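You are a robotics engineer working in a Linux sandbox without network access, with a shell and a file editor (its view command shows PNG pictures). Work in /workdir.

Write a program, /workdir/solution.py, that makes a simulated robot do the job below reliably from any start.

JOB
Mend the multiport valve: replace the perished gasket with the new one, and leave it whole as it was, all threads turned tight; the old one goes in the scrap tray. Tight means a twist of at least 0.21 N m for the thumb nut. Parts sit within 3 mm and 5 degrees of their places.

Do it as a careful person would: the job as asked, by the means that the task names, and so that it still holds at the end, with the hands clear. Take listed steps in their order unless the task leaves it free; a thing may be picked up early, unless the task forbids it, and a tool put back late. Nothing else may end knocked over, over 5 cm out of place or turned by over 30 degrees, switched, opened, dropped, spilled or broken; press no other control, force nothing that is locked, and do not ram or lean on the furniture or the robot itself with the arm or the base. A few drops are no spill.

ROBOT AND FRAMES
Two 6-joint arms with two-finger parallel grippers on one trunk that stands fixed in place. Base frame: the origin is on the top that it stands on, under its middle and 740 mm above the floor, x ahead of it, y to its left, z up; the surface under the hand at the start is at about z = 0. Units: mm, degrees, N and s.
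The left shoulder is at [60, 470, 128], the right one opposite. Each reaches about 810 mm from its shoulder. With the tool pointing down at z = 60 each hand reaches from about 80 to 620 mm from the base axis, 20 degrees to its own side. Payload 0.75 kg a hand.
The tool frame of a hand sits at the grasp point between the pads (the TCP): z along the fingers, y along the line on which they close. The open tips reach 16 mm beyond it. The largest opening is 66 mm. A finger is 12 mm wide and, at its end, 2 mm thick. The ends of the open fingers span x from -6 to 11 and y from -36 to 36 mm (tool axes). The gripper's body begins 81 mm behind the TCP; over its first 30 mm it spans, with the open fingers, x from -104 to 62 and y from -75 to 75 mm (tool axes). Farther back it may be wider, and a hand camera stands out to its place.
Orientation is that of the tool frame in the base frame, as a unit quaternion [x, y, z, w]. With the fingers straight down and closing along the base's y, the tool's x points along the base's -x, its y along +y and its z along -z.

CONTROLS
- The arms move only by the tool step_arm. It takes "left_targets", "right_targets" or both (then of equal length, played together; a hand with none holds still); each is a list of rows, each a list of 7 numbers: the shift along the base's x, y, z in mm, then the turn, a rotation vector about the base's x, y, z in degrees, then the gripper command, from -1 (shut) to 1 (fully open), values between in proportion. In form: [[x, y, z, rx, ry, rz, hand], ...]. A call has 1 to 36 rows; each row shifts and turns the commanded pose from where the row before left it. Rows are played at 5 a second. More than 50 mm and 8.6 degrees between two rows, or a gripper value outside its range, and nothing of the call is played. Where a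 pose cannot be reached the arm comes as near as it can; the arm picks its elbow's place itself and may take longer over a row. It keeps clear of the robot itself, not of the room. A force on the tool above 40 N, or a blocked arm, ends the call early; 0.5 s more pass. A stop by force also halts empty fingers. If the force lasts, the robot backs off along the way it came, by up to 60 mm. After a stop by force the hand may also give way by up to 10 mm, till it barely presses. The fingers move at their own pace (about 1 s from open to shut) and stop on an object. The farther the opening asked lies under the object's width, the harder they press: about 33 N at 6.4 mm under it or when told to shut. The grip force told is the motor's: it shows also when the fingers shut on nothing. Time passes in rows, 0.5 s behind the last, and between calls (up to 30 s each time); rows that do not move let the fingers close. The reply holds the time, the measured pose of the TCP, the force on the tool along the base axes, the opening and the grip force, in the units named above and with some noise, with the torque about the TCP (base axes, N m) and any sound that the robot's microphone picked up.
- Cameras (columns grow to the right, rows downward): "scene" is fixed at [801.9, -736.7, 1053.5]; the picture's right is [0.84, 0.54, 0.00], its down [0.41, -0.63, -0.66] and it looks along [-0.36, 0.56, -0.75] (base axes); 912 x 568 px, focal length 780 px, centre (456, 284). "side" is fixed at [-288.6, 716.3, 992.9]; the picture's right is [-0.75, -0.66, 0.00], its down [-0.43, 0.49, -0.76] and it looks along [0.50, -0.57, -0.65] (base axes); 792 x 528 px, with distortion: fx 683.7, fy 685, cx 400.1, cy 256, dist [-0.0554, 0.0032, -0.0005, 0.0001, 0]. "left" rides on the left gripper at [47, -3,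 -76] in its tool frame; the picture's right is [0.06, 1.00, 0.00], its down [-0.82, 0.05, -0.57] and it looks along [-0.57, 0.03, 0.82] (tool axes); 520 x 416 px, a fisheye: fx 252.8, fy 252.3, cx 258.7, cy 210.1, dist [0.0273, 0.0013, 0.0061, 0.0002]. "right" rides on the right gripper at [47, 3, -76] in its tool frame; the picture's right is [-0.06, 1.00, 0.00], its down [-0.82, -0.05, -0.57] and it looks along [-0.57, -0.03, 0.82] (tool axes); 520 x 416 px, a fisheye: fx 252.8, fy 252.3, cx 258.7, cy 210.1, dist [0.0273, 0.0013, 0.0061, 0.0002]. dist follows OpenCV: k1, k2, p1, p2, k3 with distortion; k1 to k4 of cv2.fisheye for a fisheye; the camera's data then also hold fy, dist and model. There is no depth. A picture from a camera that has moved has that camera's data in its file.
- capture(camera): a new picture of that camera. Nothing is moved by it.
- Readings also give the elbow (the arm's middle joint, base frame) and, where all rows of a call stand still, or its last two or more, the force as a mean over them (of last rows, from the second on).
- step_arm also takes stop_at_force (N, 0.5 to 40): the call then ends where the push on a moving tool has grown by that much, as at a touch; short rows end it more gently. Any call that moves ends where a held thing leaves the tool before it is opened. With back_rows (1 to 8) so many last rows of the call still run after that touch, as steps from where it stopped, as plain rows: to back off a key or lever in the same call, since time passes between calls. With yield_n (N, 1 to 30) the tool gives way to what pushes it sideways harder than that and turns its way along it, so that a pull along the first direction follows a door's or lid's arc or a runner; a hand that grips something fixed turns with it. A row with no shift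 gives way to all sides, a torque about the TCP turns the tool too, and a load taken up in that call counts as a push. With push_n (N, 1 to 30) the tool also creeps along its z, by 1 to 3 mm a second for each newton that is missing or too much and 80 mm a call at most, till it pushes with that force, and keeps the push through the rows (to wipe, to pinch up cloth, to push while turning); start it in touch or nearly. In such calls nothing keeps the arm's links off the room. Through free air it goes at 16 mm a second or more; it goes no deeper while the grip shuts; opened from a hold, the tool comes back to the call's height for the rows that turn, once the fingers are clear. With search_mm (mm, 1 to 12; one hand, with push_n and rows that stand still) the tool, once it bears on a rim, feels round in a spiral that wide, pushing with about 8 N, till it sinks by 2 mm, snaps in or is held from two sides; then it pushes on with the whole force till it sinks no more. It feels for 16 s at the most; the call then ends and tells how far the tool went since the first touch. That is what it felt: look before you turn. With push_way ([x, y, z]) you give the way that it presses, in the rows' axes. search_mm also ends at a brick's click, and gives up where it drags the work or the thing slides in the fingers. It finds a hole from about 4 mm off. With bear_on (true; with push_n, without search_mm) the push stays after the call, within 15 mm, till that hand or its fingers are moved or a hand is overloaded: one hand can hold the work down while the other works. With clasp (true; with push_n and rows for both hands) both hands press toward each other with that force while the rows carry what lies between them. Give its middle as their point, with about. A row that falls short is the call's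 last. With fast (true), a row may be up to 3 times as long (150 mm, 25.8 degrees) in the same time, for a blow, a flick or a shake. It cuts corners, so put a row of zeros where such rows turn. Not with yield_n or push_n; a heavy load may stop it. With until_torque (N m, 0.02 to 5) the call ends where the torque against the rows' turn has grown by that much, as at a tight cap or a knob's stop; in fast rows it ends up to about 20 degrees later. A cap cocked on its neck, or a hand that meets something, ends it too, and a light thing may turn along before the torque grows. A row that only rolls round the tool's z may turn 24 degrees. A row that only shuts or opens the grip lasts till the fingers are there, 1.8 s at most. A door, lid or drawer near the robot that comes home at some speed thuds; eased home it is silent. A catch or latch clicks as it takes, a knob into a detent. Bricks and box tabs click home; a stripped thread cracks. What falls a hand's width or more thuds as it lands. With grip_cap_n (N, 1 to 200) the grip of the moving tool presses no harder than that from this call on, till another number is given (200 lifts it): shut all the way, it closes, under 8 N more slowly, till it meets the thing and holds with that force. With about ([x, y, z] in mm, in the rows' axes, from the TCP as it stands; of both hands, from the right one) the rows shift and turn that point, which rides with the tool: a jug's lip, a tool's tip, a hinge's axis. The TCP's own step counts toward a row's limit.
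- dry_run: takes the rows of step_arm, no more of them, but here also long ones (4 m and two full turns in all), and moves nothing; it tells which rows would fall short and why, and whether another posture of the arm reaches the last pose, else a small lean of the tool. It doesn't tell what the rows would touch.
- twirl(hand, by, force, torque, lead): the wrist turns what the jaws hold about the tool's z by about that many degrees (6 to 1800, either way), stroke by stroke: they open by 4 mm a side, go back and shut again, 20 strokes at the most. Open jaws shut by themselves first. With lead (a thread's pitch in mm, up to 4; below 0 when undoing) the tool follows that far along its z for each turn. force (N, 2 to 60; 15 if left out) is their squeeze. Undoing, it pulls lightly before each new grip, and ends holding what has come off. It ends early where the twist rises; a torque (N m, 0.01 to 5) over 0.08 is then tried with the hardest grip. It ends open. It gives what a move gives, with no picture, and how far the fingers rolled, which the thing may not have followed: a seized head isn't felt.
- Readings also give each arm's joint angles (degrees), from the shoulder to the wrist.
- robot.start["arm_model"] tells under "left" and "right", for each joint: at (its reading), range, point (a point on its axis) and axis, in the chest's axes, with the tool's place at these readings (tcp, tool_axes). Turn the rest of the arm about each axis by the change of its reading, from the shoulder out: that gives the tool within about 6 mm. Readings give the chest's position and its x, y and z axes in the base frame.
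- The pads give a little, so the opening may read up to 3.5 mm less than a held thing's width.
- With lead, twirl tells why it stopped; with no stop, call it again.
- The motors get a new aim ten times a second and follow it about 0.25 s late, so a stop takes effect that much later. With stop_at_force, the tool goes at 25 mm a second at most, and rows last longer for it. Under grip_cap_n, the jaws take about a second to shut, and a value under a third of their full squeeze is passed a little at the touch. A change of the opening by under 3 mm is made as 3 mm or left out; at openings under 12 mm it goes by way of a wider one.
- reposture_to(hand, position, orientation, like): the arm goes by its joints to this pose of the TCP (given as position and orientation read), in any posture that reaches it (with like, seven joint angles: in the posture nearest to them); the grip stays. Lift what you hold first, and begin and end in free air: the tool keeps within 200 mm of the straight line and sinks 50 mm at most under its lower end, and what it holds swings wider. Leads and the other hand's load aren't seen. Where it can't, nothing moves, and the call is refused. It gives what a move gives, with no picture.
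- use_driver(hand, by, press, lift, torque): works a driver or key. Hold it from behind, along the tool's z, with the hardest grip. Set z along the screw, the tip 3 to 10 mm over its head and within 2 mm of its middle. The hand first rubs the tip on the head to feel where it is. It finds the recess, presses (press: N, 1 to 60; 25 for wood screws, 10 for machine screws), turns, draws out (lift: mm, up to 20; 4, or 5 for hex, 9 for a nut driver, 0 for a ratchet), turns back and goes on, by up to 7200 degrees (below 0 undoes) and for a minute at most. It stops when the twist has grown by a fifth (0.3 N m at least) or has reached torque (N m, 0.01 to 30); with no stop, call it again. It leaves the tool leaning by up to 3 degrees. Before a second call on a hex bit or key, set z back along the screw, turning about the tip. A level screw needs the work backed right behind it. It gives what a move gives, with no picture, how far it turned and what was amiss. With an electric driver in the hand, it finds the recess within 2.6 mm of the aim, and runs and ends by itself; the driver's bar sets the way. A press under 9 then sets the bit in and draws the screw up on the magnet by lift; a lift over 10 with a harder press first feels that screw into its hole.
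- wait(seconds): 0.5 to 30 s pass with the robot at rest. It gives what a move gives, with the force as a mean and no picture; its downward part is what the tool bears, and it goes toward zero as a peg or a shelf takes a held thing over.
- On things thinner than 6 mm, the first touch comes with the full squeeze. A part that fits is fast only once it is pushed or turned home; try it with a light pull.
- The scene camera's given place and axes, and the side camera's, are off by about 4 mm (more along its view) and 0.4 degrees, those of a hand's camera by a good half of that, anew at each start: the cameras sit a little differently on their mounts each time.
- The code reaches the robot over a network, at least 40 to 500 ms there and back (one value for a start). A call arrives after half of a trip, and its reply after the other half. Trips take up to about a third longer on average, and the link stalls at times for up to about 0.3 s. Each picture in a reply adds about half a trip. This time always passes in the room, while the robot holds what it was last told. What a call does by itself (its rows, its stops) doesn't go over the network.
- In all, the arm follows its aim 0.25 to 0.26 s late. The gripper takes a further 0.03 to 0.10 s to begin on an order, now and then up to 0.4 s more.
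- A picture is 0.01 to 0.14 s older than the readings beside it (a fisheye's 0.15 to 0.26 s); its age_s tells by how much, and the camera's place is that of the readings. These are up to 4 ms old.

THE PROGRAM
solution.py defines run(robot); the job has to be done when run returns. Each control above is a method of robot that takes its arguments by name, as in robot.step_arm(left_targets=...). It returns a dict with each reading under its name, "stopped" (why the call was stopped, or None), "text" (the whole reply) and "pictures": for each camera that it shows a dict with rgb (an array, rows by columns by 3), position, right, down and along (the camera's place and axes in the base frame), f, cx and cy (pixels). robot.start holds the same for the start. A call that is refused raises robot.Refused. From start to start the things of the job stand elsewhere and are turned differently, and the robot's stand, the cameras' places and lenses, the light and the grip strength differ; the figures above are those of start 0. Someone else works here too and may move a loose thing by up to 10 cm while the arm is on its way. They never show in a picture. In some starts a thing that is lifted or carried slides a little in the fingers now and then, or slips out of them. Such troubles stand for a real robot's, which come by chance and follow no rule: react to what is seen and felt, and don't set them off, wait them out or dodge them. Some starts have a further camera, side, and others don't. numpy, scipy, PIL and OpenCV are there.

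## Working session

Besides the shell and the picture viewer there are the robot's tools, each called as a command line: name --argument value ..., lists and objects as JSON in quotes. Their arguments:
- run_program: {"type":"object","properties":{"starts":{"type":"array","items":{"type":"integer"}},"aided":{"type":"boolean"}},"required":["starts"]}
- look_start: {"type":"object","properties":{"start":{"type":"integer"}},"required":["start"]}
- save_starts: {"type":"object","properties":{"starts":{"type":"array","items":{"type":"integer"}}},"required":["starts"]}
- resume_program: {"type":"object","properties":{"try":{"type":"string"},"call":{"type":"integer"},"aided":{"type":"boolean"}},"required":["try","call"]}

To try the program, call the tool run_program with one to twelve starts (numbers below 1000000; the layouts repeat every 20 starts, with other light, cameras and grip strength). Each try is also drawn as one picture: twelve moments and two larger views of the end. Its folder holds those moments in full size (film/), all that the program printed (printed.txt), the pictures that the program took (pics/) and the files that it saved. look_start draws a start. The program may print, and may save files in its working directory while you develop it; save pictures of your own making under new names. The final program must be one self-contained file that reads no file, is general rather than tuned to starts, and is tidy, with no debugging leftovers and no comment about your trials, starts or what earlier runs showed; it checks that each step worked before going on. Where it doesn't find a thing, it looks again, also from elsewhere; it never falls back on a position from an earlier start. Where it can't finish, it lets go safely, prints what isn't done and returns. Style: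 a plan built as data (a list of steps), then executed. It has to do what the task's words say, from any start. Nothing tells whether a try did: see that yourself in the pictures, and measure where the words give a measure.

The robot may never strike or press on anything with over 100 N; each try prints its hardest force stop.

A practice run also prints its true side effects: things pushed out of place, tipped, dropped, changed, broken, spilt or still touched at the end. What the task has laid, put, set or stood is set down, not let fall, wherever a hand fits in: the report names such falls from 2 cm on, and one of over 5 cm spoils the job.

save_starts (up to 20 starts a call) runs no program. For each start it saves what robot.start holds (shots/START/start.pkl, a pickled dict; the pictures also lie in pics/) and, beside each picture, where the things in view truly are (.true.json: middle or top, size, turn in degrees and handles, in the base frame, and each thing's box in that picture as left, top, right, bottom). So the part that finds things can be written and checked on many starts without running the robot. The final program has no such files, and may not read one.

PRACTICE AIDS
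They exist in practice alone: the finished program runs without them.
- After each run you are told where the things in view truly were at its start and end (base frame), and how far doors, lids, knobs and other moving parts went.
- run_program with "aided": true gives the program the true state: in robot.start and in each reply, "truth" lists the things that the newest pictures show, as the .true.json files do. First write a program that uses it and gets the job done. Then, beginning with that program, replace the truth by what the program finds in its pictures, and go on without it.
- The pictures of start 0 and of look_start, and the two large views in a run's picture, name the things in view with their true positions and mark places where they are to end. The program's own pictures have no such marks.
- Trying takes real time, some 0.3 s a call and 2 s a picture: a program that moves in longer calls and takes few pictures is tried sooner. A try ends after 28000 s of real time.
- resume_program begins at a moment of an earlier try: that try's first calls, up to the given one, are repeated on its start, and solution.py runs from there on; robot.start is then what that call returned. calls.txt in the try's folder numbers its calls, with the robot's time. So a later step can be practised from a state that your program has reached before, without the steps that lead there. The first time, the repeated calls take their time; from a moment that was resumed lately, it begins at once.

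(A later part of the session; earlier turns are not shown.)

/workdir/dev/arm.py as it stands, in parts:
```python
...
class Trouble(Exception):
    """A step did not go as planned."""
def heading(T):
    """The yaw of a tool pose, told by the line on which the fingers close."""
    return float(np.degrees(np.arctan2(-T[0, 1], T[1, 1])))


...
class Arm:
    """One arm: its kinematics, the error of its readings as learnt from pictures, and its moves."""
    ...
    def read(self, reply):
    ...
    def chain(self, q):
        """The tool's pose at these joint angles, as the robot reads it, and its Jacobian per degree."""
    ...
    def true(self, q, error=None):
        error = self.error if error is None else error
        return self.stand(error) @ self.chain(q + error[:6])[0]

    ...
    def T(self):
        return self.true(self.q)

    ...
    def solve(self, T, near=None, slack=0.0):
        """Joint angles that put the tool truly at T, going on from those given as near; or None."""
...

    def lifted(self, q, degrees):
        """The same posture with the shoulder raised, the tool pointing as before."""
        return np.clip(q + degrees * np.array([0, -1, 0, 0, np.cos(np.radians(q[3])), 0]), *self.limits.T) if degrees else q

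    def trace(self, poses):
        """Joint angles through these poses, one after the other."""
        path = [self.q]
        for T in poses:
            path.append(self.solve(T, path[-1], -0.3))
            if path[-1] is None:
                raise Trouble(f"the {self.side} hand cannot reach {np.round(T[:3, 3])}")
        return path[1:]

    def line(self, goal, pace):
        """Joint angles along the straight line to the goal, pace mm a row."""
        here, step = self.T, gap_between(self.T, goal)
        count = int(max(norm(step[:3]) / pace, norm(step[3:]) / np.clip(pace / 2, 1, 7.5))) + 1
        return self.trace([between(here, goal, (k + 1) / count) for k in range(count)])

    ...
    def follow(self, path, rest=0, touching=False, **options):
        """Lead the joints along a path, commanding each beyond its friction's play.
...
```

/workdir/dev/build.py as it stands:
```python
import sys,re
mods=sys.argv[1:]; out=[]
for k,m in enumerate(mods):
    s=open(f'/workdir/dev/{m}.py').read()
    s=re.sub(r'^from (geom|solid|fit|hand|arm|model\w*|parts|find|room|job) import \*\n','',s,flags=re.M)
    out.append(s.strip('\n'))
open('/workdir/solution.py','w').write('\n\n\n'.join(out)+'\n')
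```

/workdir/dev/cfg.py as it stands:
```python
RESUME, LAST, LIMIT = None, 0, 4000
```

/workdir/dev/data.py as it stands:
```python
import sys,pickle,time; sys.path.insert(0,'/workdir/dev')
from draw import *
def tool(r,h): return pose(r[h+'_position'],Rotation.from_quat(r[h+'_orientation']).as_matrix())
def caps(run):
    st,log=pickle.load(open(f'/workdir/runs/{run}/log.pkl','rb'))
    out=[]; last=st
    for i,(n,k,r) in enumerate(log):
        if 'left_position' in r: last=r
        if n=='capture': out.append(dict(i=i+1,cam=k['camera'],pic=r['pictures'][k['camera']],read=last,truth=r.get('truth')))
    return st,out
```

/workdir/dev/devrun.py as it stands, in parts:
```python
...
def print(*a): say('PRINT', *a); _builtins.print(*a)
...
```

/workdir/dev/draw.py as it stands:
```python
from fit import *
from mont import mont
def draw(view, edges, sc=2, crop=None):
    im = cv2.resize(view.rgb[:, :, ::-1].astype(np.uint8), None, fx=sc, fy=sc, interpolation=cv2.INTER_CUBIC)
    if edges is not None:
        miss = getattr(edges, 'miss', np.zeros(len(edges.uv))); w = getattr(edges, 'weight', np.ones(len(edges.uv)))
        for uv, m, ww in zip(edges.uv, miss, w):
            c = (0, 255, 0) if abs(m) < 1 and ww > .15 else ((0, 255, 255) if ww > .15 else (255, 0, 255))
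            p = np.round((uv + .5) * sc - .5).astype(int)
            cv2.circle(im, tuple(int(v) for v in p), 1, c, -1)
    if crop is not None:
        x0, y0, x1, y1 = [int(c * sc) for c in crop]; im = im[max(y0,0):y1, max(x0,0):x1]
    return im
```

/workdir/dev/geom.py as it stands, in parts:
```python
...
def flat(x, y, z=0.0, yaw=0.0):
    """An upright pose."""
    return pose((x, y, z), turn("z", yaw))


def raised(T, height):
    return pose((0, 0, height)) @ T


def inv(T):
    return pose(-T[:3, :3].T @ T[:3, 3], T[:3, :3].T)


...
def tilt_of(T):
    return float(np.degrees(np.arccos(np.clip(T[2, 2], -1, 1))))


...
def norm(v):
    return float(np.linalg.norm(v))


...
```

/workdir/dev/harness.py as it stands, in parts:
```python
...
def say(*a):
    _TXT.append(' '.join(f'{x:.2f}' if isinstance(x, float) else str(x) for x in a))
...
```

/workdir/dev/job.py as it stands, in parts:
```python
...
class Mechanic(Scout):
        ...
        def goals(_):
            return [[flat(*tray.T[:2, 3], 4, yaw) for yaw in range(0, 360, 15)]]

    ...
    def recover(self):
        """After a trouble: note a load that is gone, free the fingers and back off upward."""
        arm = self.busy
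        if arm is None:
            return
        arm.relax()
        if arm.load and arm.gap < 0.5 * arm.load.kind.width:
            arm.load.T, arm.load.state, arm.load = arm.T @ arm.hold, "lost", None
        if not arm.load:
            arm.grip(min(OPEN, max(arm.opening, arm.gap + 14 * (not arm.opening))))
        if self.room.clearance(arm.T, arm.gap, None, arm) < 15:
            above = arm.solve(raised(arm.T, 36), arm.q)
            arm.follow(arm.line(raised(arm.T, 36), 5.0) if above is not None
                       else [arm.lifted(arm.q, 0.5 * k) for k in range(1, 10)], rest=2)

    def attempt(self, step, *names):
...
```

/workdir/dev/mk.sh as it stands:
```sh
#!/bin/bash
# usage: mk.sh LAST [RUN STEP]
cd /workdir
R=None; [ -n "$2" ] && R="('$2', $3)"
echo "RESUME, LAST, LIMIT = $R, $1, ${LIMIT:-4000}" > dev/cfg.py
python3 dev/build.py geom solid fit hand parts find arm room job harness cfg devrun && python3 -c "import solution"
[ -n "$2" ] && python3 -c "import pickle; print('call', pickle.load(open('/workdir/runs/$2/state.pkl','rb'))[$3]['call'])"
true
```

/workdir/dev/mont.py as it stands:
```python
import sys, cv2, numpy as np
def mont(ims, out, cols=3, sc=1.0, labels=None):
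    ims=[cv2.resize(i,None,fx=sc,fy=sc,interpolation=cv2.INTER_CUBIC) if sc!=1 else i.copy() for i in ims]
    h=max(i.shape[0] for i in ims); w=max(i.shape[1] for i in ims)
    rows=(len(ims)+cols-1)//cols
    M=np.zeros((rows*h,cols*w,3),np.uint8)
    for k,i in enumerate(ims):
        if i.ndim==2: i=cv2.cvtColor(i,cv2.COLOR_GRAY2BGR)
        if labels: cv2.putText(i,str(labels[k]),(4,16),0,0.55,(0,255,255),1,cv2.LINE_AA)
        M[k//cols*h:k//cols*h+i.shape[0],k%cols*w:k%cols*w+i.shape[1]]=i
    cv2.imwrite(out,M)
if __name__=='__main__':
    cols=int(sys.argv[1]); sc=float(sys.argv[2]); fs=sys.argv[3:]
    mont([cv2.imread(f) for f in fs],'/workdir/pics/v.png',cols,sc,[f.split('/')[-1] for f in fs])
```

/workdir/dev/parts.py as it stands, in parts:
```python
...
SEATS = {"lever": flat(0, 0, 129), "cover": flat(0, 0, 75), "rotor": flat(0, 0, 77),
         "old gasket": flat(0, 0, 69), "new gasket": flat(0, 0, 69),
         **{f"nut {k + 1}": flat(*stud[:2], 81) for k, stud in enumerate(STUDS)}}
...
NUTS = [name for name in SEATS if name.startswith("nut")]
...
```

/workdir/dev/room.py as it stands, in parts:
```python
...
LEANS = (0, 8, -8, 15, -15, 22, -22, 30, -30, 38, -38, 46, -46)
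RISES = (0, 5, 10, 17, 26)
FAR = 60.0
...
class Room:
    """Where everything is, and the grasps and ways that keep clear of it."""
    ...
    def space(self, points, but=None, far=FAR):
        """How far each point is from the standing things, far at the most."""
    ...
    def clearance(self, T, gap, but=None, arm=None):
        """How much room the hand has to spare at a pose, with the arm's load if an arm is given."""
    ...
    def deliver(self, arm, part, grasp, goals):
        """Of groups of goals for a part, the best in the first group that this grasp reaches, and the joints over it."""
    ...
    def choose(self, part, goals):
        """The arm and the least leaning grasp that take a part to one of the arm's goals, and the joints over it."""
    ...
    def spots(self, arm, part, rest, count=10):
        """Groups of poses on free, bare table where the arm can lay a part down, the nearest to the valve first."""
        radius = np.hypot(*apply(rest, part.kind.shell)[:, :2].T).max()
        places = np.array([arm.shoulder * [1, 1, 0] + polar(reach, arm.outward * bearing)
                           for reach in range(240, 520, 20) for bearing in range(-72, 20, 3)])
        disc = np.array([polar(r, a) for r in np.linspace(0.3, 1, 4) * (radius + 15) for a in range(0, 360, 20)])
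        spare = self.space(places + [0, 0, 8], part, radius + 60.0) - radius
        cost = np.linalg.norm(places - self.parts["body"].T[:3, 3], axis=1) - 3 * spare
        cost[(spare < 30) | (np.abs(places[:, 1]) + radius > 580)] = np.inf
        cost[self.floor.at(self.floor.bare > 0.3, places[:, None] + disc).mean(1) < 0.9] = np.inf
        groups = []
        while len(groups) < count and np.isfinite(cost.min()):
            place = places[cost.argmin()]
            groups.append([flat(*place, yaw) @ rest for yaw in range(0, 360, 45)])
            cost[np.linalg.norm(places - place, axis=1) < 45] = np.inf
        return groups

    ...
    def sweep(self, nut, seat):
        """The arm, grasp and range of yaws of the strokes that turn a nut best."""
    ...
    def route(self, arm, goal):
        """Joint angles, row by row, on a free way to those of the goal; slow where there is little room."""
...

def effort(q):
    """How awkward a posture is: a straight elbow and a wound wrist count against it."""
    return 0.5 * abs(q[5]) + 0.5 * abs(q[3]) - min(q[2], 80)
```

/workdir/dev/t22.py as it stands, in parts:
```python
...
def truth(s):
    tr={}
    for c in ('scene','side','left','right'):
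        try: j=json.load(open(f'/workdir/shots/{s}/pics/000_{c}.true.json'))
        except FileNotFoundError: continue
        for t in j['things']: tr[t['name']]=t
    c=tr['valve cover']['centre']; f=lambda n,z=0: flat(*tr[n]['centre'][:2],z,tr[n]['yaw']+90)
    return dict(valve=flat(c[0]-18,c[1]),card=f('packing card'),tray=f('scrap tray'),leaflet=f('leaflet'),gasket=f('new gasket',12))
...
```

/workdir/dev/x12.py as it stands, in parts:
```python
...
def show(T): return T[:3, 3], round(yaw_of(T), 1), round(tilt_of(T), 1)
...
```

```bash
cd /workdir; cat > dev/t28.py <<'EOF'
from t22 import *
from room import *
np.set_printoptions(suppress=True, precision=0, linewidth=200)
def setup(s):
    st=pickle.load(open(f'/workdir/shots/{s}/start.pkl','rb')); tr=truth(s)
    class R: start=st
    arms=[Arm(R,x) for x in('left','right')]; room=Room(arms); P=room.parts; V=tr['valve']
    P['body'].T,P['body'].state=V,'fixed'
    for n in SEATS: P[n].T,P[n].state=V@SEATS[n],'seated'
    for n,k in (('new gasket','gasket'),('tray','tray'),('leaflet','leaflet'),('card','card')): P[n].T,P[n].state=tr[k],'loose'
    room.floor.bare[:]=1
    return arms,room,P,V
def desc(arm,T): return f'{arm.side[0]} h{heading(T):.0f} l{180-tilt_of(T):.0f}'
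if __name__=='__main__':
  for s in map(int,sys.argv[1:]):
    arms,room,P,V=setup(s); out=[]; print('start',s,V[:2,3])
    def carry(n,goals,state):
        t=time.time(); c=room.choose(P[n],goals)
        if not c: out.append(f'{n}: NONE'); return
        arm,g,q=c; goal,q2=room.deliver(arm,P[n],g,goals(arm))
        arm.q=q; arm.load,arm.hold,P[n].state=P[n],inv(g),'held'; path=room.route(arm,q2); arm.load=None
        out.append(f'{n}: {desc(arm,P[n].T@g)}->{goal[:2,3]} {len(path)}r {time.time()-t:.1f}s'); P[n].T,P[n].state=goal,state
    park=lambda n: carry(n,lambda a:room.spots(a,P[n],P[n].kind.rests[0]),'loose')
    seat=lambda n: carry(n,lambda a:[[raised(V@SEATS[n],6*(n in NUTS))@flat(0,0,0,y) for y in np.arange(0,360,P[n].kind.period or 15)]],'seated')
    park('lever')
    for n in NUTS:
        t=time.time(); sw=room.sweep(P[n],V@SEATS[n]); out.append(f'[{desc(sw[0],sw[1])} {sw[2]} {time.time()-t:.1f}s]' if sw else '[NONE]'); P[n].T=raised(P[n].T,6); park(n)
    park('cover'); park('rotor'); print('  ',' | '.join(out)); out=[]
    carry('old gasket',lambda a:[[flat(*P['tray'].T[:2,3],4,y) for y in range(0,360,15)]],'loose')
    for n in ['new gasket','rotor','cover',*NUTS,'lever']: seat(n)
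    print('  ',' | '.join(out))
EOF
cd dev; timeout 550 python3 t28.py 3 12 0 1 2 15 6 13 11
```

```text
start 3 [240.   0.]
   lever: r h20 l0->[ 372. -189.] 12r 0.2s | [r h-0 l0 (260, 590) 0.3s] | nut 1: r h60 l0->[ 175. -171.] 14r 0.5s | [r h-0 l0 (270, 600) 0.3s] | nut 2: l h-75 l0->[214. 167.] 7r 0.3s | [l h-0 l0 (120, 450) 0.3s] | nut 3: r h75 l0->[395. -98.] 11r 0.3s | cover: r h75 l0->[ 495. -401.] 16r 0.4s | rotor: r h75 l0->[ 319. -497.] 18r 0.3s
   old gasket: r h36 l0->[ 236. -319.] 13r 0.3s | new gasket: l h-29 l0->[240.   0.] 12r 0.1s | rotor: r h-0 l0->[240.   0.] 18r 0.1s | cover: r h15 l0->[240.   0.] 16r 0.2s | nut 1: r h75 l0->[324.   0.] 14r 0.5s | nut 2: l h-60 l0->[205.  76.] 7r 0.4s | nut 3: r h45 l0->[205. -76.] 13r 0.4s | lever: r h45 l4->[240.   0.] 12r 0.1s
start 12 [190.   0.]
   lever: l h-20 l0->[389. 324.] 18r 0.2s | [r h-0 l0 (260, 590) 0.3s] | nut 1: l h-60 l0->[354.  65.] 7r 0.4s | [l h-0 l12 (300, 450) 0.2s] | nut 2: l h-45 l8->[312. 159.] 10r 0.2s | [r h-0 l12 (270, 420) 0.2s] | nut 3: r h45 l8->[354. -65.] 13r 0.2s | cover: l h-75 l0->[320. 484.] 20r 0.3s | rotor: l h-75 l0->[524. 346.] 21r 0.6s
   old gasket: r h108 l0->[ 198. -307.] 13r 0.3s | new gasket: l h-57 l0->[190.   0.] 13r 0.1s | rotor: l h-15 l0->[190.   0.] 21r 0.2s | cover: l h-0 l0->[190.   0.] 19r 0.1s | nut 1: l h-60 l0->[274.   0.] 7r 0.4s | nut 2: l h-45 l8->[155.  76.] 9r 0.9s | nut 3: r h60 l8->[155. -76.] 12r 0.8s | lever: l h-20 l4->[190.   0.] 18r 0.1s
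start 0 [290.   0.]
   lever: r h20 l0->[ 153. -227.] 11r 0.2s | [r h-0 l0 (250, 580) 0.3s] | nut 1: r h-75 l8->[ 240. -158.] 12r 0.3s | [l h-0 l0 (130, 460) 0.2s] | nut 2: l h-60 l0->[214. 167.] 7r 0.2s | [r h-0 l0 (260, 590) 0.2s] | nut 3: r h60 l0->[ 165. -147.] 7r 0.2s | cover: l h-60 l0->[311. 403.] 15r 0.4s | rotor: l h-60 l0->[134. 242.] 12r 0.4s
   old gasket: r h36 l0->[ 392. -216.] 13r 0.3s | new gasket: l h-52 l0->[290.   0.] 11r 0.1s | rotor: l h-75 l0->[290.   0.] 13r 0.1s | cover: l h-15 l0->[290.   0.] 15r 0.1s | nut 1: r h60 l8->[374.   0.] 22r 1.4s | nut 2: l h-60 l0->[255.  76.] 7r 0.4s | nut 3: r h75 l0->[255. -76.] 7r 0.4s | lever: r h65 l4->[290.   0.] 14r 0.1s
start 1 [140.  50.]
   lever: l h20 l8->[337. 426.] 19r 0.1s | [l h-0 l0 (130, 460) 0.3s] | nut 1: l h-75 l0->[300. 101.] 7r 0.4s | [l h-0 l28 (320, 430) 0.2s] | nut 2: l h-15 l15->[287.  24.] 12r 0.2s | [r h-0 l36 (290, 400) 0.4s] | nut 3: r h-0 l22->[ 223. -105.] 9r 0.2s | cover: l h15 l8->[537. 420.] 22r 0.3s | rotor: l h15 l8->[376. 520.] 23r 0.1sTraceback (most recent call last):
  File "/workdir/dev/t28.py", line 30, in <module>
    for n in ['new gasket','rotor','cover',*NUTS,'lever']: seat(n)
                                                           ~~~~^^^
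  File "/workdir/dev/t28.py", line 24, in <lambda>
    seat=lambda n: carry(n,lambda a:[[raised(V@SEATS[n],6*(n in NUTS))@flat(0,0,0,y) for y in np.arange(0,360,P[n].kind.period or 15)]],'seated')
                   ~~~~~^^^^^^^^^^^^^^^^^^^^^^^^^^^^^^^^^^^^^^^^^^^^^^^^^^^^^^^^^^^^^^^^^^^^^^^^^^^^^^^^^^^^^^^^^^^^^^^^^^^^^^^^^^^^^^^^^^^^^^^^^
  File "/workdir/dev/t28.py", line 21, in carry
    arm.q=q; arm.load,arm.hold,P[n].state=P[n],inv(g),'held'; path=room.route(arm,q2); arm.load=None
                                                                   ~~~~~~~~~~^^^^^^^^
  File "/workdir/dev/room.py", line 165, in route
    raise Trouble(f"no free way for the {arm.side} arm")
arm.Trouble: no free way for the left arm
```

```bash
cd /workdir/dev; cat > t29.py <<'EOF'
from t28 import *
import room as RM
old=Room.route
def route(self,arm,goal):
    try: return old(self,arm,goal)
    except Trouble:
        print('FAIL',arm.load.name,arm.q,goal,[self.clearance(arm.true(q),arm.gap,None,arm) for q in (arm.q,goal)])
        for up in (0,10,26):
            c=[arm.q,arm.lifted(arm.q,up),arm.lifted(goal,up),goal]
            print(up,[[round(self.clearance(arm.true(a+(b-a)*t),arm.gap,None,arm)) for t in np.linspace(0,1,8)] for a,b in zip(c,c[1:])], arm.true(c[2])[:3,3])
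        return []
Room.route=route
src=open('t28.py').read().split("if __name__=='__main__':")[1]
exec('if 1:'+src)
EOF
timeout 550 python3 t29.py 1 2 15 6 13 11
```

```text
start 1 [140.  50.]
   lever: l h20 l8->[337. 426.] 19r 0.2s | [l h-0 l0 (130, 460) 0.5s] | nut 1: l h-75 l0->[300. 101.] 7r 0.5s | [l h-0 l28 (320, 430) 0.2s] | nut 2: l h-15 l15->[287.  24.] 12r 0.2s | [r h-0 l36 (290, 400) 0.4s] | nut 3: r h-0 l22->[ 223. -105.] 9r 0.2s | cover: l h15 l8->[537. 420.] 22r 0.3s | rotor: l h15 l8->[376. 520.] 23r 0.2s
FAIL nut 2 [ 63.  46.  47.   1. 102.   3.] [75.  3. 98. 13. 87. 58.] [25.166482892400705, 27.270415940643737]
0 [[25, 25, 25, 25, 25, 25, 25, 25], [25, 17, -4, -6, -3, 1, 15, 27], [27, 27, 27, 27, 27, 27, 27, 27]] [109. 125. 172.]
10 [[25, 26, 22, 17, 12, 10, 20, 27], [27, 17, 30, 49, 50, 50, 50, 50], [50, 50, 50, 50, 50, 49, 38, 27]] [ 97. 170. 233.]
26 [[25, 21, 13, 29, 48, 50, 50, 50], [50, 50, 50, 50, 50, 50, 50, 50], [50, 50, 50, 50, 50, 50, 50, 27]] [ 74. 262. 311.]
   old gasket: r h-0 l15->[ 129. -236.] 13r 0.2s | new gasket: l h-29 l8->[140.  50.] 11r 0.1s | rotor: l h15 l8->[140.  50.] 23r 0.2s | cover: l h15 l8->[140.  50.] 21r 0.3s | nut 1: l h-60 l0->[224.  50.] 7r 0.4s | nut 2: l h-60 l15->[105. 126.] 0r 1.3s | nut 3: r h60 l22->[105. -26.] 10r 1.1s | lever: l h-25 l5->[140.  50.] 17r 0.1s
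start 2 [140.   0.]
FAIL rotor [ 74.  31.  56.  13. 101.  61.] [ 20.  46.  43.   1. 106.   6.] [39.65322788313937, 14.03011382980469]
0 [[40, 40, 40, 40, 40, 40, 40, 40], [40, 22, 13, 31, -11, -11, -11, 14], [14, 14, 14, 14, 14, 14, 14, 14]] [531. 290. 106.]
10 [[40, 44, 50, 50, 50, 50, 50, 50], [50, 50, 50, 50, 45, 8, 6, 21], [21, 17, 15, 11, 9, 12, 13, 14]] [496. 303. 200.]
26 [[40, 50, 50, 50, 50, 50, 50, 50], [50, 50, 50, 50, 50, 50, 50, 50], [50, 50, 50, 41, 21, 13, 13, 14]] [433. 327. 327.]
   lever: l h-20 l15->[286. 190.] 13r 0.2s | [l h-0 l0 (120, 450) 0.3s] | nut 1: l h-75 l0->[310.  37.] 7r 0.4s | [l h-0 l28 (320, 420) 0.2s] | nut 2: l h-15 l22->[206. 141.] 8r 0.2s | [r h-0 l36 (290, 400) 0.4s] | nut 3: r h15 l22->[300. -54.] 14r 0.3s | cover: l h-15 l15->[359. 355.] 16r 0.2s | rotor: l h-15 l15->[527. 291.] 0r 0.8s
FAIL rotor [ 20.  46.  43.   1. 106.   6.] [ 74.  31.  56.  13. 101.  61.] [14.03011382980469, 39.65322788313937]
0 [[14, 14, 14, 14, 14, 14, 14, 14], [14, -11, -11, -11, 31, 13, 22, 40], [40, 40, 40, 40, 40, 40, 40, 40]] [145.  -1. 183.]
10 [[14, 13, 12, 9, 11, 15, 17, 21], [21, 6, 8, 45, 50, 50, 50, 50], [50, 50, 50, 50, 50, 50, 44, 40]] [133.  48. 266.]
26 [[14, 13, 13, 21, 41, 50, 50, 50], [50, 50, 50, 50, 50, 50, 50, 50], [50, 50, 50, 50, 50, 50, 50, 40]] [111. 145. 376.]
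   old gasket: r h-0 l8->[ 131. -189.] 12r 0.2s | new gasket: l h-82 l8->[140.   0.] 14r 0.1s | rotor: l h-15 l15->[140.   0.] 0r 0.5s | cover: l h-15 l15->[140.   0.] 16r 0.4s | nut 1: l h-60 l0->[224.   0.] 7r 0.5s | nut 2: l h-45 l22->[105.  76.] 10r 1.1s | nut 3: r h45 l22->[105. -76.] 14r 1.8s | lever: l h-45 l12->[140.   0.] 13r 0.2s
start 15 [190. -50.]
   lever: r h20 l0->[ 466. -361.] 17r 0.2s | [r h-0 l0 (260, 590) 0.4s] | nut 1: r h60 l0->[ 349. -112.] 7r 0.3s | [l h-0 l12 (320, 430) 0.1s] | nut 2: l h-15 l8->[251.  96.] 8r 0.2s | [r h-0 l0 (270, 600) 0.1s] | nut 3: r h75 l0->[ 140. -223.] 7r 0.2s | cover: l h45 l8->[402. 359.] 19r 0.4s | rotor: r h75 l0->[ 360. -486.] 19r 0.3s
   old gasket: r h72 l0->[ 259. -288.] 13r 0.3s | new gasket: l h-60 l0->[190. -50.] 12r 0.1s | rotor: r h-0 l0->[190. -50.] 19r 0.1s | cover: l h-15 l8->[190. -50.] 19r 0.3s | nut 1: r h45 l0->[274. -50.] 7r 0.4s | nut 2: l h-60 l8->[155.  26.] 8r 0.4s | nut 3: r h75 l0->[ 155. -126.] 7r 0.4s | lever: r h20 l4->[190. -50.] 15r 0.1s
start 6 [240.  50.]
   lever: l h-20 l0->[169. 256.] 12r 0.2s | [l h-0 l0 (140, 470) 0.2s] | nut 1: l h-60 l0->[261. 221.] 10r 0.3s | [l h-0 l0 (130, 460) 0.2s] | nut 2: l h-60 l0->[399. 130.] 13r 0.3s | [r h-0 l0 (270, 600) 0.3s] | nut 3: r h75 l0->[ 300. -101.] 7r 0.4s | cover: l h-60 l0->[549. 366.] 18r 0.3s | rotor: l h-60 l0->[297. 507.] 17r 0.3s
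   old gasket: r h36 l0->[ 200. -208.] 14r 0.5s | new gasket: l h-10 l0->[240.  50.] 13r 0.1s | rotor: l h15 l0->[240.  50.] 16r 0.1s | cover: l h-15 l0->[240.  50.] 17r 0.1s | nut 1: l h-45 l0->[324.  50.] 10r 0.6s | nut 2: l h-45 l0->[205. 126.] 12r 0.5s | nut 3: r h60 l0->[205. -26.] 7r 0.4s | lever: l h-65 l4->[240.  50.] 13r 0.1s
start 13 [240. -50.]
   lever: r h20 l0->[ 527. -291.] 16r 0.2s | [r h-0 l0 (250, 580) 0.2s] | nut 1: r h60 l0->[ 399. -131.] 7r 0.2s | [l h-0 l0 (120, 450) 0.3s] | nut 2: l h-75 l0->[394.  98.] 11r 0.3s | [r h-0 l0 (260, 590) 0.2s] | nut 3: r h60 l0->[ 146. -204.] 7r 0.3s | cover: r h60 l0->[ 459. -449.] 16r 0.3s | rotor: r h60 l0->[ 295. -520.] 18r 0.2s
   old gasket: r h72 l0->[ 276. -277.] 13r 0.3s | new gasket: l h-43 l0->[240. -50.] 11r 0.1s | rotor: r h-15 l0->[240. -50.] 17r 0.1s | cover: r h-0 l0->[240. -50.] 16r 0.1s | nut 1: r h45 l0->[324. -50.] 7r 0.5s | nut 2: l h-45 l0->[205.  26.] 10r 0.4s | nut 3: r h75 l0->[ 205. -126.] 7r 0.5s | lever: r h20 l4->[240. -50.] 16r 0.1s
start 11 [290. -50.]
   lever: r h20 l0->[ 169. -256.] 12r 0.2s | [r h-0 l0 (250, 580) 0.2s] | nut 1: r h60 l0->[ 220. -193.] 21r 0.4s | [l h-0 l0 (130, 460) 0.4s] | nut 2: l h-60 l0->[414. 116.] 9r 0.4s | [r h-0 l0 (260, 590) 0.2s] | nut 3: r h60 l0->[ 268. -283.] 7r 0.2s | cover: r h60 l0->[ 320. -470.] 17r 0.3s | rotor: r h60 l0->[ 510. -374.] 16r 0.2s
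   old gasket: r h36 l0->[ 407. -218.] 11r 0.4s | new gasket: l h-68 l0->[290. -50.] 13r 0.1s | rotor: r h15 l0->[290. -50.] 15r 0.1s | cover: r h-0 l0->[290. -50.] 16r 0.1s | nut 1: r h60 l0->[374. -50.] 14r 0.5s | nut 2: l h-45 l0->[255.  26.] 9r 0.3s | nut 3: r h45 l0->[ 255. -126.] 7r 0.3s | lever: r h65 l4->[290. -50.] 14r 0.1s
```

```bash
cd /workdir/dev; python3 - <<'EOF'
p='/workdir/dev/arm.py'; s=open(p).read()
a=s.index('    def lifted('); b=s.index('    def trace(')
s=s[:a]+'''    def lifted(self, q, height):
        """Joint angles straight over those given; where that is out of reach, with the shoulder raised instead."""
        above = self.solve(raised(self.true(q), height), q, 0.5) if height else q
        swung = q + height / 8 * np.array([0, -1, 0, 0, np.cos(np.radians(q[3])), 0])
        return np.clip(swung, *self.limits.T) if above is None else above

'''+s[b:]
open(p,'w').write(s)
p='/workdir/dev/room.py'; s=open(p).read()
s=s.replace("RISES = (0, 5, 10, 17, 26)","RISES = (0, 35, 75, 130, 200)")
a=s.index('    def route('); b=s.index('def effort(')
s=s[:a]+'''    def walk(self, arm, corners, wanted):
        """Joint angles, row by row, through the corners, slow where there is little room; None if there is too little.

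        Near its two ends the way may be as narrow as they are.
        """
        path, corners = [arm.q], list(corners)
        ends = [(arm.true(q)[:3, 3], self.clearance(arm.true(q), arm.gap, None, arm)) for q in (arm.q, corners[-1])]
        while corners and len(path) < 200:
            here, J = arm.true(path[-1]), arm.chain(path[-1])[1]
            room, aways = self.clearance(here, arm.gap, None, arm), [norm(here[:3, 3] - end) for end, _ in ends]
            if room < min(wanted, *(least - 3 + 0.1 * away for away, (_, least) in zip(aways, ends))):
                return None
            ahead, pace = corners[0] - path[-1], np.clip(min(room, 10 + 0.6 * min(aways)), 8, 42)
            rows = max(norm(J[:3] @ ahead) / pace, norm(J[3:] @ ahead) / 8)
            step = ahead / rows if rows > 1 else corners.pop(0) - path[-1]
            if np.abs(step).max() > 1e-6:
                path.append(path[-1] + step)
        return None if corners else path[1:] or path

    def route(self, arm, goal):
        """The lowest free way to the joint angles of the goal."""
        ups, downs = ({rise: arm.lifted(q, rise) for rise in RISES} for q in (arm.q, goal))
        for wanted in (18, 8):
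            for up, down in sorted(((a, b) for a in RISES for b in RISES), key=sum):
                path = self.walk(arm, [ups[up], downs[down], goal], wanted)
                if path:
                    return path
        raise Trouble(f"no free way for the {arm.side} arm")


'''+s[b:]
s=s.replace('''        cost[(spare < 30) | (np.abs(places[:, 1]) + radius > 580)] = np.inf
''','''        cramped = self.space(places + [0, 0, 180], part, 140.0) < 135
        cost[cramped | (spare < 30) | (np.abs(places[:, 1]) + radius > 580)] = np.inf
''')
open(p,'w').write(s)
p='/workdir/dev/job.py'; s=open(p).read()
s=s.replace('''            above = arm.solve(raised(arm.T, 36), arm.q)
            arm.follow(arm.line(raised(arm.T, 36), 5.0) if above is not None
                       else [arm.lifted(arm.q, 0.5 * k) for k in range(1, 10)], rest=2)
''','''            arm.follow(list(np.linspace(arm.q, arm.lifted(arm.q, 36), 8)[1:]), rest=2)
''')
open(p,'w').write(s)
EOF
timeout 570 python3 t29.py 1 2 5 8 9 4 17 7 10 18 19 14 16 | cut -c1-420 | grep -E "FAIL|NONE|start|Error" ; cd ..; dev/mk.sh 0
```

```text
start 1 [140.  50.]
start 2 [140.   0.]
start 5 [140.  50.]
start 8 [140.  50.]
start 9 [140.  50.]
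start 4 [190.   0.]
start 17 [190.   0.]
start 7 [290.   0.]
start 10 [290.   0.]
start 18 [290.   0.]
start 19 [240.  50.]
start 14 [240. -50.]
start 16 [240. -50.]
```

run_program --starts '[3,1,0,12]' --aided true

```text
start 3: the program ran to its end; ended at 104 s after 47 calls; force stops 0; side effects: none; picture: runs/020_start3/film.png
truly, at the start (base frame, mm): new gasket middle [348.0, 163.0, 16.0], turned -47.0 degrees; valve cover middle [258.0, 0.0, 100.0], turned -90.0 degrees; thumb nut middle [324.0, 0.0, 104.0], turned -90.0 degrees; thumb nut middle [205.0, 76.0, 104.0], turned -90.0 degrees; thumb nut middle [205.0, -76.0, 104.0], turned -90.0 degrees; selector lever middle [214.0, 0.0, 139.0], turned -90.0 degrees; valve scrap top [236.0, -319.0, 4.0], turned -56.0 degrees; packing card middle [348.0, 163.0, 6.0], turned -57.0 degrees; scrap tray middle [236.0, -319.0, 16.0], turned -56.0 degrees; leaflet middle [596.0, -19.0, 133.0], turned -83.0 degrees
truly, at the end (base frame, mm): new gasket middle [348.0, 163.0, 16.0], turned -47.0 degrees; valve cover middle [258.0, 0.0, 100.0], turned -90.0 degrees; thumb nut middle [324.0, 0.0, 104.0], turned -90.0 degrees; thumb nut middle [205.0, 76.0, 104.0], turned -90.0 degrees; thumb nut middle [205.0, -76.0, 104.0], turned -90.0 degrees; selector lever middle [214.0, 0.0, 139.0], turned -90.0 degrees; valve scrap top [236.0, -319.0, 4.0], turned -56.0 degrees; packing card middle [348.0, 163.0, 6.0], turned -57.0 degrees; scrap tray middle [236.0, -319.0, 16.0], turned -56.0 degrees; leaflet middle [596.0, -19.0, 133.0], turned -83.0 degrees
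reached the end #47 t=104 real 69

start 1: the program ran to its end; ended at 191 s after 107 calls; force stops 0; side effects: none; picture: runs/020_start1/film.png
truly, at the start (base frame, mm): new gasket middle [211.0, 283.0, 16.0], turned -119.0 degrees; valve cover middle [158.0, 50.0, 100.0], turned -90.0 degrees; thumb nut middle [224.0, 50.0, 104.0], turned -90.0 degrees; thumb nut middle [105.0, 126.0, 104.0], turned -90.0 degrees; thumb nut middle [105.0, -26.0, 104.0], turned -90.0 degrees; selector lever middle [114.0, 50.0, 139.0], turned -90.0 degrees; valve scrap top [129.0, -236.0, 4.0], turned -128.0 degrees; packing card middle [211.0, 283.0, 6.0], turned -129.0 degrees; leaflet middle [465.0, 65.0, 133.0], turned -96.0 degrees; scrap tray middle [129.0, -236.0, 16.0], turned -128.0 degrees
truly, at the end (base frame, mm): new gasket middle [211.0, 283.0, 16.0], turned -119.0 degrees; valve cover middle [158.0, 50.0, 100.0], turned -90.0 degrees; thumb nut middle [224.0, 50.0, 104.0], turned -90.0 degrees; thumb nut middle [105.0, 126.0, 104.0], turned -90.0 degrees; thumb nut middle [105.0, -26.0, 104.0], turned -90.0 degrees; selector lever middle [114.0, 50.0, 139.0], turned -90.0 degrees; valve scrap top [129.0, -236.0, 4.0], turned -128.0 degrees; packing card middle [211.0, 283.0, 6.0], turned -129.0 degrees; scrap tray middle [129.0, -236.0, 16.0], turned -128.0 degrees; leaflet middle [465.0, 65.0, 133.0], turned -96.0 degrees
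survey : the new gasket is not to be found
reached the end #107 t=191 real 128

start 0: the program ran to its end; ended at 78 s after 30 calls; force stops 0; side effects: none; picture: runs/020_start0/film.png
truly, at the start (base frame, mm): new gasket middle [360.0, 193.0, 16.0], turned -106.0 degrees; valve cover middle [308.0, 0.0, 100.0], turned -90.0 degrees; thumb nut middle [374.0, 0.0, 104.0], turned -90.0 degrees; thumb nut middle [255.0, 76.0, 104.0], turned -90.0 degrees; thumb nut middle [254.0, -76.0, 104.0], turned -90.0 degrees; selector lever middle [264.0, 0.0, 139.0], turned -90.0 degrees; valve scrap top [392.0, -216.0, 4.0], turned -117.0 degrees; packing card middle [360.0, 193.0, 6.0], turned -116.0 degrees; scrap tray middle [392.0, -216.0, 16.0], turned -117.0 degrees; leaflet middle [622.0, 90.0, 133.0], turned -93.0 degrees
truly, at the end (base frame, mm): new gasket middle [360.0, 193.0, 16.0], turned -106.0 degrees; valve cover middle [308.0, 0.0, 100.0], turned -90.0 degrees; thumb nut middle [374.0, 0.0, 104.0], turned -90.0 degrees; thumb nut middle [255.0, 76.0, 104.0], turned -90.0 degrees; thumb nut middle [254.0, -76.0, 104.0], turned -90.0 degrees; selector lever middle [264.0, 0.0, 139.0], turned -90.0 degrees; valve scrap top [392.0, -216.0, 4.0], turned -117.0 degrees; scrap tray middle [392.0, -216.0, 16.0], turned -117.0 degrees; packing card middle [360.0, 193.0, 6.0], turned -116.0 degrees
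reached the end #30 t=78 real 48

start 12: the program ran to its end; ended at 590 s after 291 calls; force stops 0; side effects: none; picture: runs/020_start12/film.png
truly, at the start (base frame, mm): new gasket middle [218.0, 253.0, 16.0], turned -75.0 degrees; valve cover middle [208.0, 0.0, 100.0], turned -90.0 degrees; thumb nut middle [274.0, 0.0, 104.0], turned -90.0 degrees; thumb nut middle [155.0, 76.0, 104.0], turned -90.0 degrees; thumb nut middle [154.0, -76.0, 104.0], turned -90.0 degrees; selector lever middle [164.0, 0.0, 139.0], turned -90.0 degrees; valve scrap top [198.0, -307.0, 4.0], turned -113.0 degrees; packing card middle [218.0, 253.0, 6.0], turned -85.0 degrees; scrap tray middle [198.0, -307.0, 16.0], turned -113.0 degrees; leaflet middle [538.0, 10.0, 133.0], turned -77.0 degrees
truly, at the end (base frame, mm): new gasket middle [218.0, 253.0, 16.0], turned -75.0 degrees; valve cover middle [208.0, 0.0, 100.0], turned -90.0 degrees; thumb nut middle [274.0, 0.0, 104.0], turned -90.0 degrees; thumb nut middle [155.0, 76.0, 104.0], turned -90.0 degrees; thumb nut middle [154.0, -76.0, 104.0], turned -90.0 degrees; selector lever middle [164.0, 0.0, 139.0], turned -90.0 degrees; valve scrap top [198.0, -307.0, 4.0], turned -113.0 degrees; scrap tray middle [198.0, -307.0, 16.0], turned -113.0 degrees; packing card middle [218.0, 253.0, 6.0], turned -85.0 degrees
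survey : the new gasket is not to be found
survey : the new gasket is not to be found
survey : the new gasket is not to be found
survey : the new gasket is not to be found
survey : the new gasket is not to be found
Not done from step 0
```

```bash
cd /workdir; cut -c1-330 runs/020_start3/say.txt; echo; cut -c1-330 runs/020_start0/say.txt | tail -22; echo;  cut -c1-250 runs/020_start12/say.txt | head -24
```

```text
==== step 0 survey () #0 t=0 real 0 cpu 0
mount [-0.2  0.3 -0.7  0.   0.  -0.1] 0.96
mount [ 0.  -1.2 -0.1  0.  -0.   0. ] 0.98
#7 t=15 look left arm [ 0.4 -6.4  3.4  1.2 -2.1 -2.5] lever:56/1.00 cover:125/0.94 nut 1:36/0.92 nut 2:34/0.97 nut 3:35/0.83 body:202/0.95
#9 t=18 look left arm [ 0.1  0.  -0.2 -0.  -0.1  0. ] lever:79/0.95 cover:120/0.91 nut 1:53/0.95 nut 2:51/0.89 nut 3:38/0.95 body:155/0.96
#11 t=24 look left arm [ 0.3 -0.5  0.2  0.   0.2  0. ] lever:99/0.75 cover:155/0.89 nut 1:54/0.92 nut 2:58/0.91 nut 3:60/0.94 body:187/0.91
#13 t=28 look left arm [-0.6  3.1 -0.2 -0.  -0.  -0. ] lever:52/0.98 cover:89/0.73 nut 2:32/0.89 body:115/0.70
#13 t=28 spot new gasket none
#13 t=28 spot tray none
#15 t=31 look left arm [ 0.5  0.1  0.3 -0.1  0.1 -0. ] lever:52/0.98 cover:93/0.75 nut 2:34/0.85 body:77/0.70
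#15 t=31 spot new gasket none
#15 t=31 spot tray none
#17 t=35 spot new gasket none
#17 t=35 spot tray none
#20 t=41 look right arm [-12.1  -2.7  -3.2   2.5  -0.9   0.3] lever:78/0.97 cover:115/0.93 nut 1:20/0.95 nut 2:33/0.92 nut 3:35/0.88 body:194/0.95
#22 t=44 look right arm [ 0.2  0.2 -0.5 -0.2 -0.   0. ] lever:74/0.88 cover:125/0.95 nut 1:51/0.89 nut 2:37/0.93 nut 3:49/0.91 body:159/0.97
#24 t=50 look right arm [-0.1  0.2  0.3  0.  -0.1 -0. ] lever:89/0.67 cover:155/0.88 nut 1:53/0.88 nut 2:66/0.99 nut 3:61/0.90 body:177/0.91
#26 t=54 look right arm [ 0.2  0.3  0.4 -0.   0.  -0. ] lever:49/0.92 cover:84/0.68 nut 3:29/0.85 body:120/0.75
#26 t=54 spot new gasket none
#26 t=54 spot tray [ 239.3 -321.4   -4.6] y34 t0 125 0.94 0.64 true [236, -319, 16] y34 t0 err [ 3.4 -2.4 -4.6]
#28 t=58 look right arm [-0.8  0.4 -0.9  0.1 -0.2  0. ] lever:52/0.95 cover:121/0.86 nut 3:33/0.82 tray:18/0.43 body:91/0.75
#28 t=58 spot new gasket none
#30 t=62 look right arm [0. 0. 0. 0. 0. 0.] tray:48/0.66
#30 t=62 spot new gasket none
#32 t=67 look right arm [-0.2  0.   0.2  0.1 -0.  -0. ] lever:76/0.83 cover:145/0.72 nut 1:2/0.67 nut 2:43/0.93 nut 3:47/0.90 body:106/0.65
#32 t=67 spot new gasket none
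#35 t=77 look left arm [-0.1 -0.3  0.1  0.   0.   0. ] lever:69/0.80 cover:130/0.76 nut 1:42/0.93 nut 2:41/0.89 nut 3:22/0.88 body:99/0.70
#35 t=77 spot new gasket none
#37 t=80 look left arm [-0.  -0.5 -0.  -0.1  0.   0.1] cover:57/0.56 nut 2:21/0.84 body:79/0.70
#37 t=80 spot new gasket none
#40 t=89 look right arm [ 0.  -0.1  0.1 -0.  -0.   0. ] cover:60/0.60 nut 3:18/0.78 body:77/0.68
#40 t=89 spot new gasket none
#42 t=92 look right arm [ 0.1  0.   0.  -0.   0.  -0. ] lever:39/0.87 cover:75/0.69 nut 1:42/0.91 nut 3:36/0.90 tray:41/0.87 body:82/0.74
#42 t=92 spot new gasket none
#45 t=100 look left arm [-0.1  0.4  0.2 -0.   0.  -0. ] lever:52/0.93 cover:111/0.68 nut 2:39/0.89 body:117/0.68
#45 t=100 spot new gasket none
#47 t=104 look left arm [-0.2 -0.2 -0.2  0.  -0.  -0. ] lever:14/0.93 cover:86/0.74 nut 2:39/0.85 body:87/0.73
#47 t=104 spot new gasket [349.9 160.6   9.8] y43 t0 101 0.43 0.46 true [348, 163, 16] y43 t0 err [ 1.9 -2.4 -2.2]
V [242.   -1.6   0. ] -0.00 leaflet fixed 0.97572774 9.00 true [596, -19, 133] y7 t0 err [ 9. -1.  0.] [array([ 0.1, -0.2,  0.3, -2.6, -0.9,  2.4, -0.1, -3.9,  0. ,  0.2, -0. , -0.6]), array([-0. , -0.3, -0.1, -0.3,  2.7,  0.3, 11.1, -1. , -0.5, -0.2,  0.2,  0.1])]
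PRINT reached the end #47 t=104 real 69

mount [-2.9  2.9  0.6 -0.  -0.1 -0.2] 0.85
#7 t=16 look left arm [ 0.1  1.3 -3.4  0.4  3.7 -3.9] lever:51/0.96 cover:99/0.86 nut 1:36/0.95 nut 2:21/0.88 nut 3:17/0.77 body:178/0.91
#9 t=24 look left arm [-0.2 -0.3  1.9 -0.6 -0.3 -0.1] lever:65/0.96 cover:109/0.89 nut 1:40/0.93 nut 2:28/0.97 nut 3:47/0.96 body:201/0.92
#11 t=31 look left arm [ 0.   0.4 -0.2  0.1 -0.  -0. ] lever:98/0.73 cover:170/0.94 nut 1:49/0.89 nut 2:64/0.91 nut 3:58/0.87 body:176/0.89
#13 t=36 look left arm [ 0.7 -1.2  1.6  0.   0.1  0. ] lever:41/0.89 cover:74/0.62 nut 2:29/0.91 body:124/0.72
#13 t=36 spot new gasket none
#13 t=36 spot tray none
#15 t=39 look left arm [0. 0. 0. 0. 0. 0.] lever:40/0.98 cover:60/0.72 nut 2:33/0.87 body:60/0.75
#15 t=39 spot new gasket [358.9 195.4   2.6] y57 t0 91 0.45 0.35 true [360, 193, 16] y-16 t0 err [-1.1  2.5 -9.4]
#15 t=39 spot tray none
#17 t=43 look left arm [0. 0. 0. 0. 0. 0.] new gasket:137/0.74
#17 t=43 spot tray none
#20 t=52 look right arm [ 0.3  2.2  3.1 -1.  -2.   0.5] lever:54/0.95 cover:107/0.91 new gasket:115/0.57 nut 1:36/0.92 nut 2:24/0.89 nut 3:28/0.88 body:177/0.94
#22 t=59 look right arm [-0.8  0.6 -1.   0.  -0.1  0. ] lever:60/0.88 cover:114/0.89 new gasket:138/0.60 nut 1:50/0.96 nut 2:46/0.98 nut 3:21/0.78 body:211/0.91
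#24 t=66 look right arm [-0.6 -0.  -0.2  0.  -0.1  0. ] lever:95/0.69 cover:163/0.87 new gasket:85/0.67 nut 1:56/0.95 nut 2:66/0.93 nut 3:63/0.86 body:198/0.94
#26 t=70 look right arm [ 1.2 -0.8  3.   0.   0.1  0. ] lever:34/0.72 cover:91/0.80 nut 3:30/0.91 body:134/0.80
#26 t=70 spot tray none
#28 t=74 look right arm [-0.3  0.  -0.2 -0.1 -0.   0. ] lever:29/0.81 cover:50/0.70 nut 3:35/0.85 body:61/0.86
#28 t=74 spot tray [ 393.1 -212.9   -3.5] y63 t1 108 0.95 0.57 true [392, -216, 16] y-27 t0 err [ 1.   3.3 -3.5]
#30 t=78 look right arm [0. 0. 0. 0. 0. 0.] tray:93/0.98
V [289.2   3.1   0. ] 0.11 leaflet fixed 1.01189 -3.00 unseen [array([ 0.3, -0.2, -0.3, -4.2, -0.5,  3.9, -5.1,  0.3,  0.6,  0.4,  0.4, -0.9]), array([-0.1, -0.4, -0.3,  1.8,  1.7,  1. ,  6.5, -0.3, -0.1, -0.7,  0.1, -0.2])]
PRINT reached the end #30 t=78 real 48

==== step 0 survey () #0 t=0 real 0 cpu 1
mount [-0.3  0.9  4.3  0.   0.1  0. ] 0.96
mount [ 2.  -1.4  2.1 -0.  -0.  -0.1] 0.94
#7 t=15 look left arm [14.1 19.1 -7.2  3.6 -1.6 -1.2] lever:68/0.82 cover:100/0.89 nut 1:39/0.97 nut 2:22/0.88 nut 3:41/0.89 body:179/0.93
#9 t=20 look left arm [-0.4  0.2  0.6 -0.2  0.  -0. ] lever:64/0.91 cover:120/0.92 nut 1:45/0.90 nut 2:45/0.88 nut 3:49/0.96 body:202/0.89
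#11 t=22 look left arm [-0.1 -0.1  0.2 -0.   0.1 -0. ] lever:75/0.90 cover:130/0.88 nut 1:59/0.88 nut 2:58/0.94 nut 3:54/0.86 body:187/0.90
#13 t=26 look left arm [ 0.1  0.6  0.5  0.  -0.  -0. ] lever:40/0.95 cover:82/0.75 nut 1:30/0.97 nut 2:32/0.89 body:81/0.66
#13 t=26 spot new gasket none
#13 t=26 spot tray none
#15 t=30 look left arm [-0.4 -0.1 -0.4  0.1 -0.1  0. ] lever:34/0.94 cover:118/0.75 nut 1:23/0.88 nut 2:24/0.83 body:112/0.81
#15 t=30 spot new gasket none
#15 t=30 spot tray none
#17 t=34 spot new gasket none
#17 t=34 spot tray none
#20 t=41 look right arm [-12.3  20.6  -1.3   1.7  -1.1   0.5] lever:72/0.95 cover:109/0.91 nut 1:27/0.93 nut 2:35/0.95 nut 3:35/0.85 body:192/0.96
#22 t=45 look right arm [ 0.3 -0.5  0.3 -0.2 -0.1  0. ] lever:69/0.83 cover:121/0.96 nut 1:53/0.95 nut 2:50/0.98 nut 3:48/0.96 body:172/0.96
#24 t=51 look right arm [-0.1  0.7  0.1 -0.  -0.   0. ] lever:87/0.78 cover:158/0.86 nut 1:27/0.87 nut 2:52/0.96 nut 3:61/0.92 body:180/0.91
#26 t=55 look right arm [-0.6 -2.5  0.5  0.  -0.   0. ] lever:31/0.79 cover:77/0.71 nut 3:32/0.86 body:69/0.63
#26 t=55 spot new gasket none
#26 t=55 spot tray [ 222.1 -294.8   -3.5] y68 t0 82 0.93 0.55 true [198, -307, 16] y-23 t0 err [24.2 12.3 -3.5]
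#28 t=60 look right arm [-1.8  0.9 -1.4 -0.  -0.3  0. ] lever:29/0.81 cover:119/0.79 nut 1:23/0.88 nut 3:27/0.90 tray:25/0.76 body:107/0.78
#28 t=60 spot new gasket none
#30 t=63 look right arm [0. 0. 0. 0. 0. 0.] tray:44/0.63
#30 t=63 spot new gasket none
```

```bash
cd /workdir; ls runs/020_start3/pics | head -30; python3 dev/mont.py 3 1 runs/020_start3/pics/0{13,15,17}_left.png runs/020_start12/pics/0{13,15,17}_left.png  runs/020_start1/pics/0{13,15,17}_left.png
```

```text
000_left.json
000_left.png
000_right.json
000_right.png
000_scene.json
000_scene.png
000_side.json
000_side.png
002_left.json
002_left.png
005_right.json
005_right.png
006_scene.json
006_scene.png
009_left.json
009_left.png
011_left.json
011_left.png
014_left.json
014_left.png
016_left.json
016_left.png
019_left.json
019_left.png
021_left.json
021_left.png
025_right.json
025_right.png
028_right.json
028_right.png[ WARN:0@0.013] global loadsave.cpp:275 findDecoder imread_('runs/020_start3/pics/013_left.png'): can't open/read file: check file path/integrity
[ WARN:0@0.013] global loadsave.cpp:275 findDecoder imread_('runs/020_start3/pics/015_left.png'): can't open/read file: check file path/integrity
[ WARN:0@0.013] global loadsave.cpp:275 findDecoder imread_('runs/020_start3/pics/017_left.png'): can't open/read file: check file path/integrity
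[ WARN:0@0.013] global loadsave.cpp:275 findDecoder imread_('runs/020_start12/pics/013_left.png'): can't open/read file: check file path/integrity
[ WARN:0@0.013] global loadsave.cpp:275 findDecoder imread_('runs/020_start12/pics/015_left.png'): can't open/read file: check file path/integrity
[ WARN:0@0.013] global loadsave.cpp:275 findDecoder imread_('runs/020_start12/pics/017_left.png'): can't open/read file: check file path/integrity
[ WARN:0@0.023] global loadsave.cpp:275 findDecoder imread_('runs/020_start1/pics/015_left.png'): can't open/read file: check file path/integrity
[ WARN:0@0.023] global loadsave.cpp:275 findDecoder imread_('runs/020_start1/pics/017_left.png'): can't open/read file: check file path/integrity
Traceback (most recent call last):
  File "/workdir/dev/mont.py", line 14, in <module>
    mont([cv2.imread(f) for f in fs],'/workdir/pics/v.png',cols,sc,[f.split('/')[-1] for f in fs])
    ~~~~^^^^^^^^^^^^^^^^^^^^^^^^^^^^^^^^^^^^^^^^^^^^^^^^^^^^^^^^^^^^^^^^^^^^^^^^^^^^^^^^^^^^^^^^^^
  File "/workdir/dev/mont.py", line 3, in mont
    ims=[cv2.resize(i,None,fx=sc,fy=sc,interpolation=cv2.INTER_CUBIC) if sc!=1 else i.copy() for i in ims]
                                                                                    ^^^^^^
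AttributeError: 'NoneType' object has no attribute 'copy'
```

```bash
cd /workdir; head -20 runs/020_start3/calls.txt | tr '\n' ';'; tail -1 runs/020_start3/calls.txt; ls runs/020_start3/pics/*.png | xargs -n1 basename | tr '\n' ' '; cat > dev/show.py <<'EOF'
# usage: show.py cols scale run:call ...   (pictures by my call numbers)
from data import *
ims=[];lab=[];cache={}
for a in sys.argv[3:]:
    run,calls=a.split(':')
    if run not in cache: cache[run]=pickle.load(open(f'/workdir/runs/{run}/log.pkl','rb'))[1]
    log=cache[run]
    import re
    base=int(re.search(r'#(\d+)',open(f'/workdir/runs/{run}/say.txt').read()).group(1))
    for c in calls.split(','):
        n,k,r=log[int(c)-1-base]; ims.append(np.ascontiguousarray(r['pictures'][k['camera']]['rgb'][:,:,::-1])); lab.append(f'{run}:{c}')
mont(ims,'/workdir/pics/v.png',int(sys.argv[1]),float(sys.argv[2]),lab)
EOF
grep -n "spot new" runs/020_start1/say.txt | head -3; python3 dev/show.py 3 1 020_start3:13,15,17 020_start12:13,15,17 020_start0:13,15,17
```

```text
1 4.0 s step_arm;2 4.1 s capture;3 8.0 s step_arm;4 8.1 s capture;5 8.3 s capture;6 15.0 s step_arm;7 15.1 s capture;8 17.8 s step_arm;9 17.9 s capture;10 23.6 s step_arm;11 23.7 s capture;12 27.6 s step_arm;13 27.7 s capture;14 30.9 s step_arm;15 31.0 s capture;16 34.6 s step_arm;17 34.7 s capture;18 37.0 s step_arm;19 41.2 s step_arm;20 41.2 s capture;47 104.1 s capture
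000_left.png 000_right.png 000_scene.png 000_side.png 002_left.png 005_right.png 006_scene.png 009_left.png 011_left.png 014_left.png 016_left.png 019_left.png 021_left.png 025_right.png 028_right.png 031_right.png 033_right.png 036_right.png 038_right.png 041_right.png 045_left.png 048_left.png 052_right.png 054_right.png 058_left.png 061_left.png 8:#13 t=20 spot new gasket none
11:#15 t=23 spot new gasket none
13:#17 t=27 spot new gasket none
```

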